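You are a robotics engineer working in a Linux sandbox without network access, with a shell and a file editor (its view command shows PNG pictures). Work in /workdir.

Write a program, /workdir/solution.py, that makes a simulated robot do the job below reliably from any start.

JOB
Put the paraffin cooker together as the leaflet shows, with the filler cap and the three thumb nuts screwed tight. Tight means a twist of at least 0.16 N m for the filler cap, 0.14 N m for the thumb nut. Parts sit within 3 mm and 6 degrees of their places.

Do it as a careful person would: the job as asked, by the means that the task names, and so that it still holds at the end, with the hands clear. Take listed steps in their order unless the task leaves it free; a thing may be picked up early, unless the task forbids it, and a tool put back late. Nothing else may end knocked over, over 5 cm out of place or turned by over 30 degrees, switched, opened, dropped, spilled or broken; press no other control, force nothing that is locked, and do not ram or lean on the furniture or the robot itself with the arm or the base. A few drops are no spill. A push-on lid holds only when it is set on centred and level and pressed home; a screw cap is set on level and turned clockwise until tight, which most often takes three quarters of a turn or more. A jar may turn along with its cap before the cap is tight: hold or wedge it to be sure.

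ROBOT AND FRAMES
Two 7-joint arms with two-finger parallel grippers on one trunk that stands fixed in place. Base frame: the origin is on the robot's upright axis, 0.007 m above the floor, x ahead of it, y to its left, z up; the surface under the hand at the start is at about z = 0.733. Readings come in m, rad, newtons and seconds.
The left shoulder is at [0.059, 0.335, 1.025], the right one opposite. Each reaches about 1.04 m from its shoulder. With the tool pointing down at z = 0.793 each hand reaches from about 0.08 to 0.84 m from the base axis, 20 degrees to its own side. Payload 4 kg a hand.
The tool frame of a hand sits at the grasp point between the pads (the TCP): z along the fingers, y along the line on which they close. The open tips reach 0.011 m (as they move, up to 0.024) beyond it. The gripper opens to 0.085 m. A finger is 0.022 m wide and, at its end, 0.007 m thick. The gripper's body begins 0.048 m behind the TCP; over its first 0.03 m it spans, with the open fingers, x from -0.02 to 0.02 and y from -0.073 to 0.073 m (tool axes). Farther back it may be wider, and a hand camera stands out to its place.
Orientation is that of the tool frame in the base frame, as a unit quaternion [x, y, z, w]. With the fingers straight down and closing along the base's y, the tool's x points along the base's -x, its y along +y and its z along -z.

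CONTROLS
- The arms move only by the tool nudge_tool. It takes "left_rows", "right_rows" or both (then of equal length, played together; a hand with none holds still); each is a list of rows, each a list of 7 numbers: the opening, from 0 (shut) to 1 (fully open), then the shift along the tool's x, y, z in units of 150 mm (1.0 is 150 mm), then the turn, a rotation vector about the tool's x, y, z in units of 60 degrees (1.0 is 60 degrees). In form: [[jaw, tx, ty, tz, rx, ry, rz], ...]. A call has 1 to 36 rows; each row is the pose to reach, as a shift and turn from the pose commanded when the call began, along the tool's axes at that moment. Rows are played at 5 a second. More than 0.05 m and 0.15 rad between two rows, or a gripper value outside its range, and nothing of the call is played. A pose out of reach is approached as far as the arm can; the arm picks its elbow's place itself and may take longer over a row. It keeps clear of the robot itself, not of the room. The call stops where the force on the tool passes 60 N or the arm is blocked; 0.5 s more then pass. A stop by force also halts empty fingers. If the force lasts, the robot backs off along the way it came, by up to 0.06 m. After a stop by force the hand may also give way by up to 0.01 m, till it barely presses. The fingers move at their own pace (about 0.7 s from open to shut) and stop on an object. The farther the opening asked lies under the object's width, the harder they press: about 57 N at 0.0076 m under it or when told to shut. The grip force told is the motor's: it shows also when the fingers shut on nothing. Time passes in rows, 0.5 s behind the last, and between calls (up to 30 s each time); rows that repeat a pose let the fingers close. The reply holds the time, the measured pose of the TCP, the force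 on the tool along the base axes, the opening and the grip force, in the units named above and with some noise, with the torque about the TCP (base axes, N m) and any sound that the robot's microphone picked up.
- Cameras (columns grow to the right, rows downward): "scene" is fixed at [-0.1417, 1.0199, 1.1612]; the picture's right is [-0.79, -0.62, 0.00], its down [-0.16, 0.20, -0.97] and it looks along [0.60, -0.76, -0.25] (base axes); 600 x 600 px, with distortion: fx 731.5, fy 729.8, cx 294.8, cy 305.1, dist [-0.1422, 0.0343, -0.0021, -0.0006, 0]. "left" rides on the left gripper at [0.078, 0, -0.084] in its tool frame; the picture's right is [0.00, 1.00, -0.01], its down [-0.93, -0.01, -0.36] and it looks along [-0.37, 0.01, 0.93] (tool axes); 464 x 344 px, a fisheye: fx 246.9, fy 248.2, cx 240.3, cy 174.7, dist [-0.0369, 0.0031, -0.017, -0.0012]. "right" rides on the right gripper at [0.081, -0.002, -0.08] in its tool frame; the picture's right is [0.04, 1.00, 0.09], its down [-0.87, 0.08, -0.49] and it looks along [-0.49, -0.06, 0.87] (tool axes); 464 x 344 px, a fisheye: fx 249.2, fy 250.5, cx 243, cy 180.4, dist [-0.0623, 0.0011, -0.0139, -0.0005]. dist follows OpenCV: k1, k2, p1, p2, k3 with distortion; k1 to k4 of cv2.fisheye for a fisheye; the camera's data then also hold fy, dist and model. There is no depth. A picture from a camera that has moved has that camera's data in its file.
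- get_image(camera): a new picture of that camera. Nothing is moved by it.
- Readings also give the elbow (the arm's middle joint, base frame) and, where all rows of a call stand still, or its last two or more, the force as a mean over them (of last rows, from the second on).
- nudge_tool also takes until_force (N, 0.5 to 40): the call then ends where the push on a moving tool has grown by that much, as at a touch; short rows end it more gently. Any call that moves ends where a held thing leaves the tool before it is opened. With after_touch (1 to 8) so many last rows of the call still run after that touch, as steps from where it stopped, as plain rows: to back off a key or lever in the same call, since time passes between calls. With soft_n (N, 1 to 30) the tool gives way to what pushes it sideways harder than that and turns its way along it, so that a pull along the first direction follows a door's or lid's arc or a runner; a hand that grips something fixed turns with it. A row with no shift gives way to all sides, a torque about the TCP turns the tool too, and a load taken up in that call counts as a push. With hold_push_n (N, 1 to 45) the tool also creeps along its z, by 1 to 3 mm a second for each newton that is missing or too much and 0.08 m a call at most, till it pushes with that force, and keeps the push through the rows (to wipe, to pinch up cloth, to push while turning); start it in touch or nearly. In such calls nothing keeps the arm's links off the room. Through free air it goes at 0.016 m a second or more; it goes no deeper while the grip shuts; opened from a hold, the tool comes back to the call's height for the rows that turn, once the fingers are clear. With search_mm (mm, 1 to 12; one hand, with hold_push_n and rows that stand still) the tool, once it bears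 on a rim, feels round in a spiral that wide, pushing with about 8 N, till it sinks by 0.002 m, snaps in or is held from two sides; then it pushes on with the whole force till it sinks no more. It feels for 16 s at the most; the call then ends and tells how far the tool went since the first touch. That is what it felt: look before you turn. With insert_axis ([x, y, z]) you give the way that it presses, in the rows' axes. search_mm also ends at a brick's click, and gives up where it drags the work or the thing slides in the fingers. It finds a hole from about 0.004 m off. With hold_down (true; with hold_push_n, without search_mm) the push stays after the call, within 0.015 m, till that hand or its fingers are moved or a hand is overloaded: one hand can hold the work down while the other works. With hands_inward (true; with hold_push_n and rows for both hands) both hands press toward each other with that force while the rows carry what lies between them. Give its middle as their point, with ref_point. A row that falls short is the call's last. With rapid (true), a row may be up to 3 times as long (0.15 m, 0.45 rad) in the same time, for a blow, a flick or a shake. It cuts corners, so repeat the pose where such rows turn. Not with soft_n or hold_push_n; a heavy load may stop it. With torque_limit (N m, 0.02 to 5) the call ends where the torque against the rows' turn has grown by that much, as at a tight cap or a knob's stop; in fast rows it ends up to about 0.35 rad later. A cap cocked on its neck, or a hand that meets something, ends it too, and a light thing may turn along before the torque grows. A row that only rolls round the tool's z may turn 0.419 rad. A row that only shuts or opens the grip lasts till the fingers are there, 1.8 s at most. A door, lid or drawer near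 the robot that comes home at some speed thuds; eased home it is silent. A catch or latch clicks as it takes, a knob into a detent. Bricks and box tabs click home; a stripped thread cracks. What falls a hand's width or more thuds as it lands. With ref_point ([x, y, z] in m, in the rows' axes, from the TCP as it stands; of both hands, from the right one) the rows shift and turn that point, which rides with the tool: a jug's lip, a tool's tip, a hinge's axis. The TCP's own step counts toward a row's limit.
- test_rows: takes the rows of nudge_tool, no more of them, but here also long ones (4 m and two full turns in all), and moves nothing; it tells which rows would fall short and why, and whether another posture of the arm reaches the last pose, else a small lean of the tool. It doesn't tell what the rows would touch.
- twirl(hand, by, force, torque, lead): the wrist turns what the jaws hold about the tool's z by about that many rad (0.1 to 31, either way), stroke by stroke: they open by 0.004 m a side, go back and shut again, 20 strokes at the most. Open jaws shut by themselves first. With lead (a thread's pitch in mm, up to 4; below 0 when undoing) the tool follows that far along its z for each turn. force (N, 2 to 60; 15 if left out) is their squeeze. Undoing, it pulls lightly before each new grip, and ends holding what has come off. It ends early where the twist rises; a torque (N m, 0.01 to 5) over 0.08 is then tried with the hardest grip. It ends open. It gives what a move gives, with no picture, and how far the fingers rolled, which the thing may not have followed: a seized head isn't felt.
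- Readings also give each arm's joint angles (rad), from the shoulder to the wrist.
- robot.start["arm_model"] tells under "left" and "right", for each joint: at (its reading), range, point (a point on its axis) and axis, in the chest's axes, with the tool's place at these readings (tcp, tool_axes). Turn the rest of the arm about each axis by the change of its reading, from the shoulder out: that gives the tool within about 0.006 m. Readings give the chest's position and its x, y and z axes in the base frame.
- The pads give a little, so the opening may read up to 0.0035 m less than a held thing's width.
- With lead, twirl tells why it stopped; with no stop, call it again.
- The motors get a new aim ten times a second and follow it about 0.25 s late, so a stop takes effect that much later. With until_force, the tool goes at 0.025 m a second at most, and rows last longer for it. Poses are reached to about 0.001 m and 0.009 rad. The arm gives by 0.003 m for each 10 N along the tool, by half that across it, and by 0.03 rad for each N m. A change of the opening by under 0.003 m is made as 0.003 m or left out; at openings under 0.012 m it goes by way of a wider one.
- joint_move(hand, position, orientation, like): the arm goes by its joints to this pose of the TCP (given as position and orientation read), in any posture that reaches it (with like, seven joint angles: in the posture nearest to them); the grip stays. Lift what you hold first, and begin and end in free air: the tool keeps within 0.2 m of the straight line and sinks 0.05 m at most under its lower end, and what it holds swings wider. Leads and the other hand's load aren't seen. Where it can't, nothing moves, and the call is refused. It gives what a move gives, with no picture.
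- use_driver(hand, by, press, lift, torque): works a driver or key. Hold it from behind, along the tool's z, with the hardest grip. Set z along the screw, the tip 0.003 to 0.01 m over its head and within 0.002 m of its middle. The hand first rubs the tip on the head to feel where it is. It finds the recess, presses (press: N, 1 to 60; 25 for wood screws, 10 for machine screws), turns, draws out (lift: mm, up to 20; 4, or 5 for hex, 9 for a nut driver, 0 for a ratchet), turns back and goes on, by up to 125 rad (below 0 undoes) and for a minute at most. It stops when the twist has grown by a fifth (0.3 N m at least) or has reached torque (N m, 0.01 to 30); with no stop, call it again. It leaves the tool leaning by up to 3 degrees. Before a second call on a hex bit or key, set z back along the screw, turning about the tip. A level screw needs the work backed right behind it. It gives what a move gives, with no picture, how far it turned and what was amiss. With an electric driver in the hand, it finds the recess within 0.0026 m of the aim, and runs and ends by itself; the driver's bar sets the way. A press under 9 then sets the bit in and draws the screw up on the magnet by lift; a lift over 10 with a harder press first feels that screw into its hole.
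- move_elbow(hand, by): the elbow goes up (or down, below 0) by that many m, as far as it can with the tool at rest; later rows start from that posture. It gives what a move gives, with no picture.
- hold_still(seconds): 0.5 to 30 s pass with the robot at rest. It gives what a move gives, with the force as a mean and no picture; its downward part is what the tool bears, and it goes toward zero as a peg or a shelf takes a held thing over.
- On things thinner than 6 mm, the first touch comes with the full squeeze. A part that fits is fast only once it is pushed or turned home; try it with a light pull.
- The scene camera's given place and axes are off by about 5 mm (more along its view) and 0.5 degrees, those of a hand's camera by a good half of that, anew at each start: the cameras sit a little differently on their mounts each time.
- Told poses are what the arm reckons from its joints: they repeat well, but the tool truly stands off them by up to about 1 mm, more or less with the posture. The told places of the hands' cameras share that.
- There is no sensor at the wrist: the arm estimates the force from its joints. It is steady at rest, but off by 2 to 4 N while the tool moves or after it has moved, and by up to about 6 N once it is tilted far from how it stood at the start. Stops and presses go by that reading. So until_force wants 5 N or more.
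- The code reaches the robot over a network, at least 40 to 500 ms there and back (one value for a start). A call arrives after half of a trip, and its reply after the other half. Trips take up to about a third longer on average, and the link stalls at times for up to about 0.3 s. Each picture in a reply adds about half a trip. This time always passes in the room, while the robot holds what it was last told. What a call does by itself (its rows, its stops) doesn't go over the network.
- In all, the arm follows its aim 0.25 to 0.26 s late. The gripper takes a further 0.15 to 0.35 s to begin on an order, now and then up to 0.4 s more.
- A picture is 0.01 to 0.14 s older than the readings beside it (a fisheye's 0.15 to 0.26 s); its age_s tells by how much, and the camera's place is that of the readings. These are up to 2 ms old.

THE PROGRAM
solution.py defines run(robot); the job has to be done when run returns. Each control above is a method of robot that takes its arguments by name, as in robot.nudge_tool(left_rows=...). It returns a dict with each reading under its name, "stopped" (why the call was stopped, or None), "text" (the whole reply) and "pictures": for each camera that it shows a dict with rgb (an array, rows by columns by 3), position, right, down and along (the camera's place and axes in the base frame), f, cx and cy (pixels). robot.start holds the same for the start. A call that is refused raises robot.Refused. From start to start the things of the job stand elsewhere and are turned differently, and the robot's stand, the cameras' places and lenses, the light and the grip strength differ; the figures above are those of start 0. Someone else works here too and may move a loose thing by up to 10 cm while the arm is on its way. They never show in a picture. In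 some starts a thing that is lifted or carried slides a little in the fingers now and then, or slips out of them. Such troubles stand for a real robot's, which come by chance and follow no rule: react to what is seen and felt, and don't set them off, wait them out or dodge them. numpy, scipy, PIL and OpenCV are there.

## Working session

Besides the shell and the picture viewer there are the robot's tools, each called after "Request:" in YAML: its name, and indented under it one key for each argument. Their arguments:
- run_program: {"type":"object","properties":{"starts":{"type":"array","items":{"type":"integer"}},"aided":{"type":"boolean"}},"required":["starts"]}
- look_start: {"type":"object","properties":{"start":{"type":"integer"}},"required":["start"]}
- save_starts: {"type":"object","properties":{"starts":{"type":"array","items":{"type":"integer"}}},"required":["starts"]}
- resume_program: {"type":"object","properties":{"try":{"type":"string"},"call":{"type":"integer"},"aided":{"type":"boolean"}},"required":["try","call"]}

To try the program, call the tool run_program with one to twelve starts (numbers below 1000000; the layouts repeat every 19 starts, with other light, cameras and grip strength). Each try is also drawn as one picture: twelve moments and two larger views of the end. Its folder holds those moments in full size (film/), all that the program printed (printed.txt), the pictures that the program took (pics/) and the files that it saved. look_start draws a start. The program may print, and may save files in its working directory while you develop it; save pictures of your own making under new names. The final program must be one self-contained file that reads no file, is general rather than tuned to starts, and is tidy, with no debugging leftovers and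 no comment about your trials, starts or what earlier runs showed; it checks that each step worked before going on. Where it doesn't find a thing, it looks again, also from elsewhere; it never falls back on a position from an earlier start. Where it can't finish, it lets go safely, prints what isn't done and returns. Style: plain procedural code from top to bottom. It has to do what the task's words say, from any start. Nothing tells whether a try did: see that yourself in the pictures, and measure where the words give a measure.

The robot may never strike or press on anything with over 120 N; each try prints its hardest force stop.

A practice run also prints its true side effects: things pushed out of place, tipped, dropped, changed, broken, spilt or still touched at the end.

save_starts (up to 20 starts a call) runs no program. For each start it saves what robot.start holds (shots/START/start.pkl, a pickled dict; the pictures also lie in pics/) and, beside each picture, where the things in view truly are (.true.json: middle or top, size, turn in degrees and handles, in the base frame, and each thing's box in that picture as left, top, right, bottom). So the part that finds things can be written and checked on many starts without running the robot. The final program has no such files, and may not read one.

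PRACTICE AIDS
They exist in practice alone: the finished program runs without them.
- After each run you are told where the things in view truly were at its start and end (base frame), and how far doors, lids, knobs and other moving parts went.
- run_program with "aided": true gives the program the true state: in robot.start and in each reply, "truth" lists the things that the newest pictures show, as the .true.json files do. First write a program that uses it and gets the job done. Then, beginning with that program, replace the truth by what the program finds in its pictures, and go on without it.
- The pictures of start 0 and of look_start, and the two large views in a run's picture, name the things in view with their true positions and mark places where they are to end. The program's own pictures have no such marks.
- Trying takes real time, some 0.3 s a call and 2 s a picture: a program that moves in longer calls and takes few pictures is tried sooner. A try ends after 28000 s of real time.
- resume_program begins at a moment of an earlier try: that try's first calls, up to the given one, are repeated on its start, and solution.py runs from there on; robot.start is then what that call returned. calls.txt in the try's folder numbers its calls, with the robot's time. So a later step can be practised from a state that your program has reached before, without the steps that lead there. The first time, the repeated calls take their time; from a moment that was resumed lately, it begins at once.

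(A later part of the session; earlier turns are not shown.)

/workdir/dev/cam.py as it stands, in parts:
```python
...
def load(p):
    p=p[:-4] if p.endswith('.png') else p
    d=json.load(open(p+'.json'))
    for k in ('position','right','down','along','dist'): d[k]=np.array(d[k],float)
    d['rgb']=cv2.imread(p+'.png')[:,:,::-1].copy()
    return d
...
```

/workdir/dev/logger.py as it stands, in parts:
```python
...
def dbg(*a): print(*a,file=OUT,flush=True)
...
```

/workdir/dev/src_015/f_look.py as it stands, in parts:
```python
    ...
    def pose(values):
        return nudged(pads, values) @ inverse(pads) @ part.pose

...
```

```bash
cd /workdir/runs; cat > ../dev/tr.sh <<'EOF'
# usage: tr.sh run before [max]
grep -v "^right_\|^left_\|^chest\|^left joints\|^right joints" /workdir/runs/$1/dbg.txt | grep -m ${3:-1} -B $2 -E "${4:-TROUBLE|REFUSED}" | sed -E "s/ t[0-9]+ W[0-9]+//; s/the force on the tool changed by as much as was asked.*/FORCE/; s/; the commanded pose.*//; s/  +/ /g; s/, /,/g" | cut -c1-260
EOF
for s in 56 59 62 63; do echo "=== $s"; sh ../dev/tr.sh 016_start$s 7; done; grep -h "TURNED" 016*/dbg.txt; grep -h -A10 "== turn_tank" 016_start{59,64}/dbg.txt | grep -E "turn_tank|see_tank" | cut -c1-220 | head -30
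```

```text
=== 56
 #154 screw/persist l p [0.5432,0.1968,0.8328] F [1.4,0.0,0.7] Tz 0.13 w 0.0276 e [ 0.7 -0.2 0.4] SHORT {'stopped': 'row 4 (left hand): the torque grew by the amount asked
 #155 screw/persist l p [0.5427,0.1967,0.8332] F [-0.7,0.1,1.0] Tz 0.15 w 0.0372 e [ 0.2 -0.3 0.8] 
 #156 rise/screw l p [0.5418,0.1959,0.8626] F [-2.8,1.1,1.2] Tz 0.06 w 0.0372 e [-0.9 -0.8 -0.6] 
 #157 set_jaw/screw r p [0.375,0.1429,0.8935] F [-1.6,-2.3,-0.2] Tz 0.0 w 0.0199 e [0. 0. 0.1] 
 #158 screw/persist r p [0.3109,0.1207,0.9123] F [0.7,-2.2,-1.0] Tz 0.22 w 0.0199 e [-0.2 -0.4 0.4] 
 #159 park/screw r p [0.3088,-0.0254,0.9525] F [-2.1,-0.7,-0.9] Tz -0.17 w 0.0199 e [ 8.8 594.6 -127.5] SHORT {'right hand out of reach,approached as far as the arm can': 'row 8 (row 8: joint 4,6,7 at its end (1 is at the shoulder); short by 0.025 m and 0.052 
reach,approached as far as the arm can: row 8 (row 8: joint 4,6,7 at its end (1 is at the shoulder); short by 0.025 m and 0.052 rad)
TROUBLE in screw the right arm did not get clear of the table
=== 59
 #139 travel/inspect l p [0.4196,0.0012,1.1414] F [1.2,0.2,1.9] Tz -0.06 w 0.0227 e [-0.4 1.2 1.4] 
 #141 travel/inspect r p [0.4198,-0.0656,1.0566] F [-2.9,-1.5,4.3] Tz -0.37 w 0.0853 e [-0.2 -0.2 0.8] 
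 #143 travel/inspect l p [0.4204,0.0001,1.14] F [2.1,1.8,-0.1] Tz -0.08 w 0.0227 e [ 0.4 0.1 -0.1] 
 #146 park/inspect r p [0.3002,-0.6198,1.08] F [1.3,0.3,-0.5] Tz -0.1 w 0.0853 e [0.2 0.2 0. ] 
 INSPECTED nut 59 [0 0 2.5 0.6 0.3 1.6] 38s
 #148 travel/drop_test l p [0.4376,0.2604,0.935] F [1.0,2.5,0.5] Tz -0.35 w 0.0223 e [ -12.4 -179.6 75.7] SHORT {'left hand out of reach,approached as far as the arm can': 'row 24 (row 24: joint 4 at its end (1 is at the shoulder); short by 0.011 m and 0.07 ra
3
TROUBLE the left arm did not get where it should
=== 62
 #135 travel/inspect l p [0.4172,0.0006,1.1405] F [-1.4,-0.5,0.5] Tz 0.02 w 0.022 e [-2.8 0.6 0.5] 
 #137 travel/inspect r p [0.4199,-0.0649,1.0557] F [0.5,-1.1,4.0] Tz 0.24 w 0.0851 e [-0.1 0.2 -0.1] 
 #139 travel/inspect l p [0.4205,-0.0004,1.1398] F [-0.7,-1.0,0.1] Tz 0.11 w 0.022 e [ 0.5 -0.4 -0.2] 
 #142 park/inspect r p [0.2993,-0.6195,1.0803] F [0.1,0.0,-0.1] Tz -0.02 w 0.0851 e [-0.7 0.5 0.3] 
 INSPECTED nut 59 [0 0 -0.2 0.6 -0.2 1.6] 36s
 #144 travel/drop_test l p [0.4401,0.1312,0.9312] F [-0.2,-0.6,1.6] Tz 0.08 w 0.022 e [ -9.9 -88.8 74.3] SHORT {'left hand out of reach,approached as far as the arm can': 'row 22 (row 22: joint 4 at its end (1 is at the shoulder); short by 0.01 m and 0.07 rad)
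0851
TROUBLE the left arm did not get where it should
=== 63
 #133 travel/inspect l p [0.42,-0.0004,1.14] F [-1.6,0.0,-0.2] Tz 0.1 w 0.0237 e [ 0. -0.4 0. ] 
 #135 travel/inspect r p [0.4204,-0.0657,1.0559] F [0.7,2.1,-1.4] Tz 0.1 w 0.0848 e [0.4 0. 0.2] 
 #137 travel/inspect l p [0.4195,-0.0001,1.1402] F [-0.7,0.6,1.3] Tz -0.06 w 0.0237 e [-0.5 -0.1 0.2] 
 #140 park/inspect r p [0.2998,-0.6193,1.08] F [-0.6,1.3,-1.2] Tz -0.15 w 0.0848 e [-0.2 0.7 0. ] 
 INSPECTED nut 56 [-0.1 0 -0.5 0 -0.4 0] 38s
 #142 travel/drop_test l p [0.4374,0.2593,0.9346] F [-0.5,-2.9,1.8] Tz 0.15 w 0.0237 e [ -12.6 -180.7 80.2] SHORT {'left hand out of reach,approached as far as the arm can': 'row 24 (row 24: joint 4 at its end (1 is at the shoulder); short by 0.013 m and 0.07 
8
TROUBLE the left arm did not get where it should
TURNED 1.6 [26.9 7.4 0 0 0 15.3]
TURNED -1.0 [14.6 -20.0 -0.3 0 0 -17.5]
TURNED 1.6 [-25.6 6.9 -0.9 0 0 16.3]
TURNED -1.0 [21.6 -15.2 0.4 0 0 -12.7]
TURNED 1.6 [18.9 -2.5 -0.3 0 0 25.3]
TURNED -1.0 [0.7 1.1 0.1 0 0 -53.1]
== turn_tank 92 42 1.6
   #93 park/turn_tank l t200 W275 p [0.3005, 0.6202, 1.0814] F [0.3, 1.4, 2.5] Tz -0.2 w 0.0205 e [0.5 0.2 1.4]  
   see_tank tank [42] [0.0 0 0 0 0 0] 0.74 [0.74] [1182]
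   #97 reach_cooker/turn_tank r t212 W283 p [0.5674, -0.023, 0.8711] F [0.5, -1.4, 1.5] Tz 0.09 w 0.0749 e [-0.2  0.2 -0.4]  
   see_tank tank [43] [0 0 0 0 0 0] 0.69 [0.69] [1195]
   #99 reach_cooker/turn_tank r t214 W286 p [0.5669, -0.0238, 0.8315] F [0.8, -0.9, 2.7] Tz 0.08 w 0.0749 e [-0.3 -0.4 -0.2]  
   #100 turn_tank/drop_test r t220 W290 p [0.5673, -0.0231, 0.8319] F [0.9, -1.0, 1.2] Tz -0.07 w 0.0749 e [0.1 0.3 0.2]  
   #101 set_jaw/turn_tank r t221 W291 p [0.5674, -0.0233, 0.832] F [0.9, -1.0, 1.2] Tz -0.06 w 0.0749 e [ 0.1 -0.2  0.1]  
   #102 rise/turn_tank r t224 W292 p [0.5673, -0.0233, 0.8729] F [-0.5, -0.4, 0.1] Tz -0.22 w 0.0749 e [-0.1  0.   0.9]  
   see_tank tank [44] [0 -0.3 -0.1 0 0 0.1] 0.08 [0.08] [1183]
== turn_tank 109 48 -1.0
   #110 park/turn_tank r t245 W312 p [0.2978, -0.6195, 1.0808] F [-0.9, 0.0, 0.3] Tz -0.03 w 0.0205 e [-2.2  0.5  0.8]  
   see_tank tank [48] [0.0 0 0 0 0 0] 0.75 [0.75] [1153]
   #114 reach_cooker/turn_tank l t256 W321 p [0.5936, -0.0155, 0.8711] F [0.6, 1.2, 0.7] Tz 0.05 w 0.0745 e [-0.   0.6  0.1]  
   see_tank tank [49] [0 0 0 0 0 0] 0.71 [0.71] [1181]
   #116 reach_cooker/turn_tank l t259 W325 p [0.5939, -0.0157, 0.8311] F [1.8, 0.5, 1.9] Tz 0.04 w 0.0745 e [ 0.2  0.4 -0. ]  
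   #117 turn_tank/drop_test l t263 W329 p [0.5946, -0.0148, 0.8312] F [0.4, 3.6, 3.8] Tz 0.06 w 0.0745 e [0.9 1.3 0.1]  
   #118 set_jaw/turn_tank l t264 W330 p [0.5946, -0.0148, 0.8312] F [0.5, 3.7, 3.9] Tz 0.07 w 0.0745 e [0. 0. 0.]  
   #119 rise/turn_tank l t267 W332 p [0.5941, -0.0161, 0.8714] F [0.6, -0.4, 1.7] Tz -0.01 w 0.0745 e [-0.5 -1.3  0.2]  
   see_tank tank [50] [-0.2 0.4 0 0 0 0.2] 0.08 [0.08] [1183]
== turn_tank 120 51 -0.5235987755982988
   see_tank tank [51] [0.0 0 0.1 0 0 0] 0.79 [0.79] [1161]
   #123 reach_cooker/turn_tank r t287 W353 p [0.7095, -0.0438, 0.8601] F [-1.3, -1.3, -0.6] Tz 0.0 w 0.0728 e [0.1 0.1 0.2]  
   see_tank tank [52] [0.0 0 0 0 0 0] 0.75 [0.75] [1192]
   #125 reach_cooker/turn_tank r t291 W356 p [0.7092, -0.0443, 0.8197] F [-1.5, -1.1, -0.3] Tz 0.22 w 0.0728 e [-0.2 -0.1 -0.2]  
   #126 turn_tank/arranged r t294 W359 p [0.7092, -0.0438, 0.8194] F [-0.3, -0.5, -0.4] Tz 0.01 w 0.0728 e [-0.3 -0.2 -0.5]  
   #127 set_jaw/turn_tank r t295 W360 p [0.7102, -0.0432, 0.8207] F [-0.7, -0.2, -1.6] Tz -0.01 w 0.0728 e [1.  0.6 1.3]  
   #128 rise/turn_tank r t298 W362 p [0.7099, -0.0435, 0.8608] F [-1.5, -1.7, -1.5] Tz -0.15 w 0.0728 e [-0.3 -0.3  0.1]  
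   see_tank tank [53] [-0.1 0 0 0 0 0.3] 0.75 [0.75] [1162]
== turn_tank 869 265 1.0471975511965976
```

```bash
cd /workdir/runs; for s in 59 63 ; do echo "=== $s"; sh ../dev/tr.sh 016_start$s 3 1 REFUSED; grep -B2 -m1 REFUSED 016_start$s/dbg.txt | grep "^chest axes" | cut -c60-; done; echo === 69;  sh ../dev/tr.sh 016_start69 7 4; grep "^chest axes" 016_start69/dbg.txt | cut -c60-; python - <<'EOF'
import pickle
d=pickle.load(open('/workdir/shots/0/start.pkl','rb')); print(d['arm_model']['left'])
EOF
```

```text
=== 59
 #181 lower/set_down l p [0.4584,0.3881,0.7776] F [1.5,-1.1,1.6] Tz -0.26 w 0.0223 e [0.9 0.7 3.4] SHORT {'stopped': 'row 9 (left hand): FORCE
 #182 set_jaw/release l p [0.4584,0.3879,0.7776] F [1.3,-1.6,1.2] Tz -0.26 w 0.0299 e [ 0. -0.2 0. ] 
 #183 park/let_go l p [0.3002,0.6196,1.0807] F [0.3,1.8,1.8] Tz -0.05 w 0.0299 e [ 0.2 -0.4 0.7] 
REFUSED joint_move it found no way there; nothing moved ['unwind','park','let_go','drop_test','run']
=== 63
DROPPED narrow sleeve [490.2 78.7 876. 145.5 -40.4 70.1]
== let_go 361 117
 #362 park/let_go l p [0.2979,0.6194,1.0786] F [-0.9,0.1,0.3] Tz 0.02 w 0.0796 e [-2.1 -0.6 -1.4] 
REFUSED joint_move it found no way there; nothing moved ['unwind','park','let_go','drop_test','run']
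=== 69
 #328 travel/look_from l p [0.5554,0.001,0.867] F [-0.4,-1.6,-0.4] Tz 0.01 w 0.0679 e [-0. -0.1 -0.6] 
 see_loose narrow sleeve [112,113] [0.1 -0.5 0.2 0 0 0] 0.75 [0.73,0.75] [200,323]
 #330 pick/fit_part l p [0.5559,0.0009,0.837] F [0.0,-1.7,-0.4] Tz 0.03 w 0.0679 e [ 0.4 0.3 -0.4] 
 #331 pick/fit_part l p [0.5551,0.0001,0.8256] F [0.6,-0.6,0.0] Tz 0.04 w 0.0679 e [-0.4 -0.5 0.2] 
 see_loose narrow sleeve [112,113,114] [0.3 -0.1 0.2 0 0 0] 0.70 [0.63,0.77,0.65] [200,324,393]
 #333 set_jaw/close_on l p [0.5556,0.0007,0.8262] F [0.6,0.3,-0.3] Tz 0.14 w 0.0545 e [0.5 0.6 0.6] 
 #334 rise/pick l p [0.5555,0.0001,0.8514] F [-0.4,-0.2,-1.4] Tz 0.03 w 0.0432 e [-0.1 -0.6 0.2] SHORT {'stopped': 'row 5 (left hand): the held thing left the tool
TROUBLE in pick the narrow sleeve slipped out of the fingers
TROUBLE in fit_part the narrow sleeve slipped out of the fingers
--
 #803 screw/persist l p [0.6372,0.1817,0.9332] F [0.3,-3.6,-1.1] Tz -0.05 w 0.0223 e [-0.6 1.1 -0.3] SHORT {'stopped': 'row 4 (left hand): the torque grew by the amount asked
 #804 screw/persist l p [0.6374,0.1807,0.9341] F [-2.0,0.4,0.2] Tz 0.04 w 0.0331 e [-0.4 0.1 0.6] 
 #805 rise/screw l p [0.6377,0.1804,0.9635] F [-1.5,-1.0,-1.1] Tz -0.05 w 0.0331 e [ 0.3 -0.3 -0.6] 
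 #806 set_jaw/screw r p [0.5205,0.0687,0.8502] F [0.5,1.3,-2.2] Tz -0.06 w 0.0283 e [0. 0. 0.] 
 #807 screw/persist r p [0.4815,0.0137,0.8687] F [1.5,0.6,-2.5] Tz 0.07 w 0.0283 e [ 0.9 -0.4 0.2] 
 #808 park/screw r p [0.4649,-0.0469,0.9086] F [1.1,0.2,-1.8] Tz 0.05 w 0.0283 e [ 164.9 573.1 -171.4] SHORT {'right hand out of reach,approached as far as the arm can': 'row 6 (row 6: joint 4,7 at its end (1 is at the shoulder); short by 0.019 m and 0.052 rad
reach,approached as far as the arm can: row 6 (row 6: joint 4,7 at its end (1 is at the shoulder); short by 0.019 m and 0.052 rad)
TROUBLE in screw the right arm did not get clear of the table
--
 #892 set_jaw/close_on r p [0.5235,0.0662,0.8487] F [1.4,0.9,-3.1] Tz 0.14 w 0.0144 e [ 0.3 -0.2 0.2] 
 #893 travel/reach_cooker l p [0.49,0.2247,0.963] F [-0.7,0.3,0.0] Tz 0.08 w 0.0331 e [ 0.6 -0.1 1.8] 
 see_tank tank [289] [0.0 -0.1 0 0 0 -0.1] 0.52 [0.52] [2034]
 #895 reach_cooker/screw l p [0.49,0.2256,0.9542] F [-0.1,-0.2,2.0] Tz 0.2 w 0.0331 e [ 0.5 -0.3 0.1] 
 see_tank tank [290] [0.0 -0.1 0 0 0 0] 0.52 [0.52] [2018]
 #897 reach_cooker/screw l p [0.4897,0.2264,0.9284] F [1.7,-0.8,1.0] Tz 0.12 w 0.0331 e [ 0. 0.4 -0.7] 
 #898 set_jaw/close_on l p [0.4898,0.2261,0.9286] F [1.6,-1.7,0.8] Tz 0.1 w 0.0053 e [ 0.1 -0.3 0.2] 
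TROUBLE in screw the fingers did not close on the nut
.0]] [0.195, 0.723, -0.023, 2.531, -2.442, 1.25, 3.058] [164.9 573.1 -171.4 9.9 -73.8 81.0]
{'at': [-0.25569, 0.32533, -0.52063, 1.62543, 0.17087, 1.23482, 2.84349], 'range': [[-3.05433, 3.05433], [-2.19911, 2.19911], [-3.05433, 3.05433], [0.03491, 2.53073], [-3.05433, 3.05433], [-2.04204, 2.04204], [-3.05433, 3.05433]], 'point': [[0.06, 0.33, -0.1284], [0.0586, 0.3352, 0.0], [0.1221, 0.3584, 0.1993], [0.1856, 0.3693, 0.3997], [0.3723, 0.3054, 0.3322], [0.4679, 0.2758, 0.2974], [0.4681, 0.2759, 0.13]], 'axis': [[0.0, 0.0, -1.0], [-0.2529, 0.9675, 0.0], [0.3092, 0.0808, 0.9476], [0.2366, 0.9585, -0.159], [0.9028, -0.2773, -0.3286], [0.2942, 0.9558, 0.0016], [0.0015, 0.0012, -1.0]], 'slides': [False, False, False, False, False, False, False], 'tcp': [0.4683, 0.276, -0.0121], 'tool_axes': [[-1.0, 0.0005, -0.0015], [0.0005, 1.0, 0.0012], [0.0015, 0.0012, -1.0]]}
```

```bash
cd /workdir/dev; wc src/*.py logger.py t_*.py; cat src/a_motion.py src/d_plan.py
```

```text
  170   729  5761 src/a_motion.py
  206  1248  9924 src/b_vision.py
  171   996  7410 src/c_shapes.py
  259  1674 12629 src/d_plan.py
  208  1463 11405 src/e_find.py
  197  1215  9705 src/f_look.py
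  285  1566 12976 src/g_work.py
   89   390  5287 logger.py
   36   129  1958 t_drop.py
    1     1    21 t_full.py
    4     7    94 t_nonut.py
 1626  9418 77170 total
"""Puts the paraffin cooker together: cap, wicks, sleeves, chimney, spreader, spacers, stand, nuts."""
from types import SimpleNamespace

import cv2
import numpy as np
from scipy.spatial import KDTree
from scipy.spatial.transform import Rotation

HANDS = ("left", "right")
SIDE = {"left": 1.0, "right": -1.0}
OTHER = {"left": "right", "right": "left"}
UP = np.array([0.0, 0.0, 1.0])
FINGERS_DOWN = np.diag([1.0, -1.0, -1.0])
FULL_OPENING = 0.085
UPPER_ARM, FOREARM, WRIST_TO_TCP = 0.421, 0.314, 0.31
WRIST_REACH, WRIST_BEND, WRIST_ROLL = (0.27, 0.715), (0.3, 1.95), 2.4


class Trouble(Exception):
    """A step did not go as it should."""


# ---------------------------------------------------------------- geometry

def norm(v):
    return float(np.linalg.norm(v))


def wrap(angle):
    return (angle + np.pi) % (2 * np.pi) - np.pi


def heading(angle):
    return np.array([np.cos(angle), np.sin(angle), 0.0])


def bearing(v):
    return float(np.arctan2(v[1], v[0]))


def turn(vector):
    return Rotation.from_rotvec(vector).as_matrix()


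def frame(position=(0, 0, 0), rotation=np.eye(3)):
    pose = np.eye(4)
    pose[:3, :3], pose[:3, 3] = rotation, position
    return pose


def inverse(pose):
    return frame(-pose[:3, :3].T @ pose[:3, 3], pose[:3, :3].T)


def apply(pose, points):
    return np.asarray(points) @ pose[:3, :3].T + pose[:3, 3]


def shifted(pose, by):
    return frame(pose[:3, 3] + by, pose[:3, :3])


def difference(pose, other):
    """The distance and the angle between two poses."""
    return norm((pose - other)[:3, 3]), Rotation.from_matrix(pose[:3, :3] @ other[:3, :3].T).magnitude()


def upright(pose):
    return pose[2, 2] > 0.9


def spun(angle):
    return frame(rotation=turn(angle * UP))


def attitude(yaw, lean=0.0):
    """Tool axes with the camera on the side of yaw and the fingers leaning out that way."""
    return turn(yaw * UP) @ turn([0, -lean, 0]) @ FINGERS_DOWN


# ---------------------------------------------------------------- moving

def measured(job, hand):
    return frame(job.reply[hand + "_position"],
                 Rotation.from_quat(job.reply[hand + "_orientation"]).as_matrix())


def outward(job, hand, point):
    return bearing(point - job.shoulder[hand])


def strain(job, hand, pose):
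    """How hard a pose is for the arm: about 0 if easy, infinite if out of its reach."""
    span = apply(pose, [0, 0, -WRIST_TO_TCP]) - job.shoulder[hand]
    length = norm(span)
    if not WRIST_REACH[0] < length < WRIST_REACH[1]:
        return np.inf
    slope = np.arcsin(span[2] / length) - np.arccos(
        (length ** 2 + FOREARM ** 2 - UPPER_ARM ** 2) / (2 * length * FOREARM))
    bend = np.arccos(pose[:3, 2] @ (np.cos(slope) * heading(bearing(span)) + np.sin(slope) * UP))
    roll = abs(angles(job, hand, pose)[2] - outward(job, hand, pose[:3, 3]))
    if not WRIST_BEND[0] < bend < WRIST_BEND[1] or roll > WRIST_ROLL:
        return np.inf
    return 0.1 * roll ** 2 + 20 * max(length - 0.67, 0) + max(bend - 1.7, 0.7 - bend, 0)


def angles(job, hand, pose):
    """The tool's swing off the vertical and its yaw, on the branch that the wrist can roll through."""
    axis = np.cross(-UP, pose[:3, 2])
    swing = axis / (norm(axis) + 1e-12) * np.arctan2(norm(axis), -pose[2, 2])
    yaw = bearing(turn(-swing) @ pose[:3, 0])
    middle = outward(job, hand, pose[:3, 3])
    return np.array([swing[0], swing[1], middle + wrap(yaw - middle)])


def line(job, hand, start, goal, step=0.04, twist=0.13):
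    a, b = angles(job, hand, start), angles(job, hand, goal)
    shift = goal[:3, 3] - start[:3, 3]
    count = int(max(norm(shift) / step, (norm((b - a)[:2]) + abs((b - a)[2])) / twist)) + 1
    poses = []
    for t in np.arange(1, count + 1) / count:
        x, y, yaw = a + (b - a) * t
        poses.append(frame(start[:3, 3] + shift * t, turn([x, y, 0]) @ attitude(yaw)))
    return poses


def play(job, hand, poses, **options):
    """Sends poses as rows, counted from where the tool stands. Tells whether it got to the last."""
    for first in range(0, len(poses), 36):
        back = inverse(measured(job, hand))
        rows = []
        for pose in poses[first:first + 36]:
            step = back @ pose
            twist = Rotation.from_matrix(step[:3, :3]).as_rotvec()
            rows.append([min(job.jaw[hand] / FULL_OPENING, 1), *step[:3, 3] / 0.15, *twist / (np.pi / 3)])
        job.reply = job.robot.nudge_tool(**{hand + "_rows": np.round(rows, 6).tolist()}, **options)
        part = job.held[hand]
        if part and ("left the tool" in (job.reply["stopped"] or "") or job.reply[hand + "_opening"] < 0.001):
            job.held[hand] = None
            raise Trouble(f"the {part.kind} slipped out of the fingers")
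        short, askew = difference(measured(job, hand), pose)
        if job.reply["stopped"] or short > 0.006 or askew > 0.06:
            return False
    return True


def move(job, hand, goal, step=0.04, rest=0, **options):
    return play(job, hand, line(job, hand, measured(job, hand), goal, step) + [goal] * rest, **options)


def rise(job, hand, by, step=0.015):
    move(job, hand, shifted(measured(job, hand), by * UP), step, rest=2)


def set_jaw(job, hand, opening):
    job.jaw[hand] = opening
    play(job, hand, [measured(job, hand)] * 2)
    return job.reply[hand + "_opening"]


def park_pose(hand):
    return frame([0.30, 0.62 * SIDE[hand], 1.08], attitude(0.85 * SIDE[hand]))


def unwind(job, hand):
    """Parks the arm with its elbow up and its wrist in the middle of its range."""
    pose = park_pose(hand)
    job.reply = job.robot.joint_move(
        hand=hand, position=pose[:3, 3].tolist(), like=[-0.85, 0.2, 0.0, 1.6, 0.0, 1.4, 0.0],
        orientation=Rotation.from_matrix(pose[:3, :3]).as_quat().tolist())


# ---------------------------------------------------------------- planning

# Where each part is pinched, in mm: off its axis along x and y, the tips' height when it stands and when it lies,
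# its width there, and how much wider the fingers open to let it go.
GRIPS = {"cap": (0, 0, 3.0, 3.0, 28.0, 7), "wick": (0, 0, 20.0, 13.0, 12.2, 7),
         "narrow sleeve": (0, 0, 58.0, 48.0, 53.0, 7), "wide sleeve": (0, 47.3, 65.0, 62.0, 3.0, 4.5),
         "chimney": (0, 59.5, 69.0, 67.0, 3.0, 22), "spreader": (0, 0, 14.5, 14.5, 13.8, 7),
         "spacer": (0, 0, 68.0, 40.0, 14.2, 7), "stand": (54.0, 0, 11.0, 11.0, 5.3, 7),
         "nut": (0, 0, 3.5, 2.0, 22.6, 7), "tubes": (0, 0, 69.0, 69.0, 74.0, 0)}
PINCH_DEPTH, PICK_GAP, STROKE_GAP = 0.007, 0.014, 0.01
LEANS = (0.0, 0.15, 0.3, 0.45, 0.6, 0.75)
LYING_LEANS = (-0.45, -0.6, -0.75, 0.9, 1.05, 1.2, 1.35, 1.5)
OVERTURNING_LEANS = (-2.05, -2.2, -2.35, 2.55, 2.7)
NO_PLAN = (np.inf,)


def cheapest(plans):
    return min([NO_PLAN, *plans], key=lambda plan: plan[0])


def width(job, kind):
    return GRIPS[kind][4] * job.size / 1000


def release_width(job, kind):
    return width(job, kind) + GRIPS[kind][5] / 1000


def spins(kind):
    return np.radians(range(0, 360, {"stand": 120, "tubes": 30}.get(kind, 10)))


def sides(kind):
    return (1, -1) if GRIPS[kind][1] else (1,)


def grip_pose(job, kind, lean, side=1):
    """The tool's pose in the part's axes."""
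    x, y, tips = np.array(GRIPS[kind][:3]) * job.size / 1000
    pinch = (x, side * y, tips + PINCH_DEPTH * np.cos(lean) + 0.011 * abs(np.sin(lean)))
    return frame(pinch, attitude(np.pi, lean)) @ frame([0, 0, PINCH_DEPTH - tip_reach(width(job, kind))])


def obstacles(job, but=None, clutter=True):
    """Points on all that stands on the table."""
    points = [apply(job.tank, job.shapes["tank"].skin)] + [job.clutter] * clutter
    points += [apply(job.tank @ part.pose, job.shapes[part.kind].skin) for part in job.fitted if part is not but]
    points += [apply(part.pose, job.shapes[part.kind].skin) for part in job.loose if part is not but]
    return np.concatenate(points)


def hand_boxes(opening):
    return np.concatenate([finger_boxes(opening), WRIST_BOXES])


def clearance(points, pose, boxes, most=0.03):
    """The gap between points and boxes that are given in the axes of pose; square boxes count as round."""
    low, high = boxes[:, 0], boxes[:, 1]
    local = apply(inverse(pose), points)
    local = local[((local > low.min(axis=0) - most) & (local < high.max(axis=0) + most)).all(axis=1)]
    beyond = np.maximum(np.maximum(low - local[:, None], local[:, None] - high), 0)
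    square = (boxes[..., 0] == boxes[..., 1]).all(axis=1)
    beyond[:, square, 0] = np.maximum(np.hypot(local[:, :1], local[:, 1:2]) - high[square, 0], 0)
    beyond[:, square, 1] = 0
    return float(np.sqrt((beyond ** 2).sum(axis=2).min(initial=most ** 2)))


def lowest(pose, boxes):
    return pose[2, 3] + (boxes * pose[2, :3]).min(axis=1).sum(axis=1).min()


def costs(job, poses, opening, points, rise):
    """For each hand, how awkward it is to come down by rise to each of the poses.

    After setbacks chance has a say, so that a new attempt does not repeat the last.
    """
    boxes = hand_boxes(opening)
    result = np.array([[strain(job, hand, pose) + strain(job, hand, shifted(pose, rise * UP))
                        for pose in poses] for hand in HANDS])
    for i in np.flatnonzero(np.isfinite(result).any(axis=0)):
        gap = clearance(points, poses[i], boxes)
        free = gap > 0.0005 and lowest(poses[i], boxes) > job.table - 0.001
        result[:, i] += 0.008 / gap if free else np.inf
    return result + job.setbacks * job.chance.random(result.shape)


def tipped(job, kind, grip):
    """How a part stands in its seat till it is let go.

    No finger fits between the chimney and the wide sleeve, so the chimney is set down on its far edge.
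    """
    if kind != "chimney":
        return np.eye(4)
    toward = heading(bearing(apply(grip, 0.018 * UP)))
    edge = -girth(job.shapes[kind]) * toward
    return frame(edge + 0.0006 * toward, turn(0.125 * np.cross(toward, UP))) @ frame(-edge)


def releases(job, kind, grip, goal, laid=False):
    """The tool's poses that bring a part, held in this grip, to its goal: upright, or laid on its side."""
    stance = tipped(job, kind, grip)
    if laid:
        stance = on_its_side(job.shapes[kind]) @ spun(-bearing(grip[:3, 2]))
    return [goal @ spun(spin) @ stance @ grip for spin in spins(kind)]


def grips_on(job, part, lean, side):
    """The grips, in the part's axes, that have this lean and suit the way it stands or lies."""
    grips = [spun(spin) @ grip_pose(job, part.kind, lean, side) for spin in spins(part.kind)]
    if upright(part.pose):
        return grips
    floor = apply(part.pose, job.shapes[part.kind].skin)[:, 2].min() + 0.001
    pad = finger_boxes(width(job, part.kind))[1:2]
    lying = part.pose @ frame(np.diff(GRIPS[part.kind][2:4]) * job.size / 1000 * UP)
    return [inverse(part.pose) @ shifted(pose, max(floor - lowest(pose, pad), 0) * UP)
            for pose in lying @ grips if abs(pose[2, 1]) < 0.09 and pose[2, 2] < -0.3]


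def plan_transfer(job, part, goal, drop, laid=False):
    """The cost, hand, part and grip that leave the most room both at the part and at its goal."""
    points, kind, best = obstacles(job, part), part.kind, NO_PLAN
    for lean in OVERTURNING_LEANS if laid else LEANS if upright(part.pose) else LYING_LEANS:
        for side in sides(kind):
            grips, slant = grips_on(job, part, lean, side), 3 * lean * upright(part.pose)
            if not grips or slant > best[0]:
                continue
            take = costs(job, part.pose @ grips, width(job, kind) + PICK_GAP, points, 0.11)
            give = costs(job, releases(job, kind, grips[0], shifted(goal, 0.003 * UP), laid),
                         release_width(job, kind), points, drop)
            for i, hand in enumerate(HANDS):
                total = take[i].min() + give[i].min() + slant + max(-SIDE[hand] * part.pose[1, 3], 0)
                if total < best[0]:
                    best = total, hand, part, grips[take[i].argmin()]
    return best


def safe_height(job, hand, pose, points, floor):
    """The least height of the tool, from that of the pose up, at which hand and load are in free air."""
    bodies = [(np.eye(4), hand_boxes(max(job.jaw[hand], job.reply[hand + "_opening"])))]
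    if job.held[hand]:
        shape = job.shapes[job.held[hand].kind]
        bodies.append((job.held[hand].pose, np.array([[shape.skin.min(axis=0), shape.skin.max(axis=0)]])))
    while any(lowest(pose @ at, boxes) < job.table + floor or clearance(points, pose @ at, boxes) < 0.015
              for at, boxes in bodies):
        pose = shifted(pose, 0.008 * UP)
    return pose[2, 3]


def route(job, hand, goal):
    """Poses that lead to the goal, or as low over it as is safe, rising over what stands in the way."""
    start = measured(job, hand)
    points = np.concatenate([obstacles(job), hand_points(job, OTHER[hand], measured(job, OTHER[hand]))])
    way = [start] + line(job, hand, start, goal, step=0.03)
    heights = np.array([safe_height(job, hand, pose, points, 0.11 if norm((pose - goal)[:2, 3]) > 0.05 else 0.055)
                        for pose in way])
    heights = np.minimum(np.maximum.accumulate(heights), np.maximum.accumulate(heights[::-1])[::-1])
    poses = [start]
    for i, pose in enumerate(way):
        raised = shifted(pose, (heights[max(i - 1, 0):i + 2].max() - pose[2, 3]) * UP)
        poses += line(job, hand, poses[-1], raised, twist=0.135) + [raised] * (i in (0, len(way) - 1))
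    return poses[1:] + poses[-1:]


def travel(job, hand, goal):
    if not play(job, hand, route(job, hand, goal)):
        raise Trouble(f"the {hand} arm did not get where it should")


def park(job, hand):
    if difference(measured(job, hand), park_pose(hand))[0] > 0.02:
        play(job, hand, route(job, hand, park_pose(hand)))
        if measured(job, hand)[2, 3] < job.table + 0.25:
            raise Trouble(f"the {hand} arm did not get clear of the table")
        unwind(job, hand)


def hand_points(job, hand, pose):
    """Points on the hand and along the forearm."""
    points = np.concatenate([corners(*box) for box in (*WRIST_BOXES, ((-0.02, -0.04, -0.04), (0.02, 0.04, 0.02)))])
    points = apply(pose, np.concatenate([points, (points[::2] + points[1::2]) / 2]))
    wrist = apply(pose, [0, 0, -WRIST_TO_TCP])
    return np.concatenate([points, np.linspace(wrist, (wrist + job.shoulder[hand]) / 2 + 0.2 * UP, 6)])


def plan_stroke(job, hand, part, seat):
    """The longest clockwise run of grips, in the tank's axes, that the hand can turn a part through."""
    points, best = obstacles(job, part), []
    first = outward(job, hand, (job.tank @ seat)[:3, 3]) - bearing(-job.tank[:3, 0])
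    for lean in LEANS:
        grips = [shifted(seat, 0.003 * UP) @ spun(first + spin) @ grip_pose(job, part.kind, lean)
                 for spin in np.arange(2.2, -2.25, -0.1)]
        cost = costs(job, job.tank @ grips, width(job, part.kind) + STROKE_GAP, points, 0.04)[HANDS.index(hand)]
        for count in range(len(grips), int(1.4 * len(best)) + 2, -1):
            sums = np.convolve(np.where(cost < 6, cost, 1e6), np.ones(count), "valid")
            if sums.min() < 1e6:
                best = grips[sums.argmin():][:count]
                break
    return best


def drawn_back(pose, share=1.0):
    return pose @ frame([0, 0, -0.07 * share])


def plan_hold(job, hand, sweep):
    """Where the hand can hold a rod or its spacer, well away from the other hand's sweep, and its cost."""
    covered = any(part.kind == "spacer" for part in job.fitted)
    holds = [frame(np.array([*rod, 100 if covered else 150]) * job.size / 1000,
                   attitude(bearing(rod) + np.pi + aslant, lean)) @ frame([0, 0, -0.012])
             for rod in RODS for aslant in np.linspace(-1.8, 1.8, 13) for lean in (0.55, 0.8, 1.05, 1.3)]
    opening = (0.028 if covered else 0.02)
    points, boxes = obstacles(job), hand_boxes(opening)
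    other = np.concatenate([hand_points(job, OTHER[hand], pose) for pose in sweep])
    best = np.inf, None, opening
    for hold in holds:
        pose = job.tank @ hold
        cost = strain(job, hand, pose) + strain(job, hand, shifted(drawn_back(pose), 0.1 * UP))
        if cost < best[0]:
            apart = clearance(other, pose, boxes, 0.12)
            gap = min(clearance(points, drawn_back(pose, share), boxes) for share in (0, 0.5, 1))
            cost += 0.01 / gap + 0.15 / apart if gap > 0.003 and apart > 0.03 else np.inf
            if cost < best[0]:
                best = cost, hold, opening
    return best


def plan_screwing(job, part, seat):
    """The cost, the hand that turns and its grips, and where and how wide open the other takes hold."""
    plans = [NO_PLAN]
    for hand in HANDS:
        stroke = plan_stroke(job, hand, part, seat)
        for grips in (stroke, stroke[:len(stroke) // 2], stroke[len(stroke) // 2:]):
            if len(grips) > 5 and 100 / len(grips) < cheapest(plans)[0]:
                cost, *hold = plan_hold(job, OTHER[hand], job.tank @ (grips[::3] + grips[-1:]))
                plans.append((cost / 2 + 100 / len(grips), hand, grips, *hold))
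    return cheapest(plans)


def plan_turning(job, angle):
    """The cost, the hand, the handle and the grip on it (in the tank's axes) for turning the tank where it stands.

    Open fingers fit between the wick tubes like a spanner. Later the tight filler cap serves, but only
    clockwise, and in the end a fin of the stand.
    """
    fitted, plans = {part.kind: part for part in job.fitted}, []
    handles = {"tubes": "narrow sleeve" not in fitted, "cap": "wick" in fitted and angle < 0, "stand": "stand" in fitted}
    for kind in filter(handles.get, handles):
        base = shifted(fitted[kind].pose, 0.003 * UP) if kind in fitted else np.eye(4)
        points = obstacles(job, fitted.get(kind))
        for lean in LEANS[:3 if kind == "tubes" else 5]:
            grips = [base @ spun(spin) @ grip_pose(job, kind, lean) for spin in spins(kind)]
            cost = costs(job, job.tank @ grips, release_width(job, kind), points, 0.04) + 10 * (kind == "cap")
            for i, j in np.argwhere(cost < np.inf):
                arc = [strain(job, HANDS[i], shifted(job.tank @ spun(share * angle) @ grips[j], 0.04 * UP))
                       for share in (0.25, 0.5, 0.75, 1)]
                plans.append((cost[i, j] + max(arc) + 6 * lean, HANDS[i], kind, grips[j]))
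    return cheapest(plans)
```

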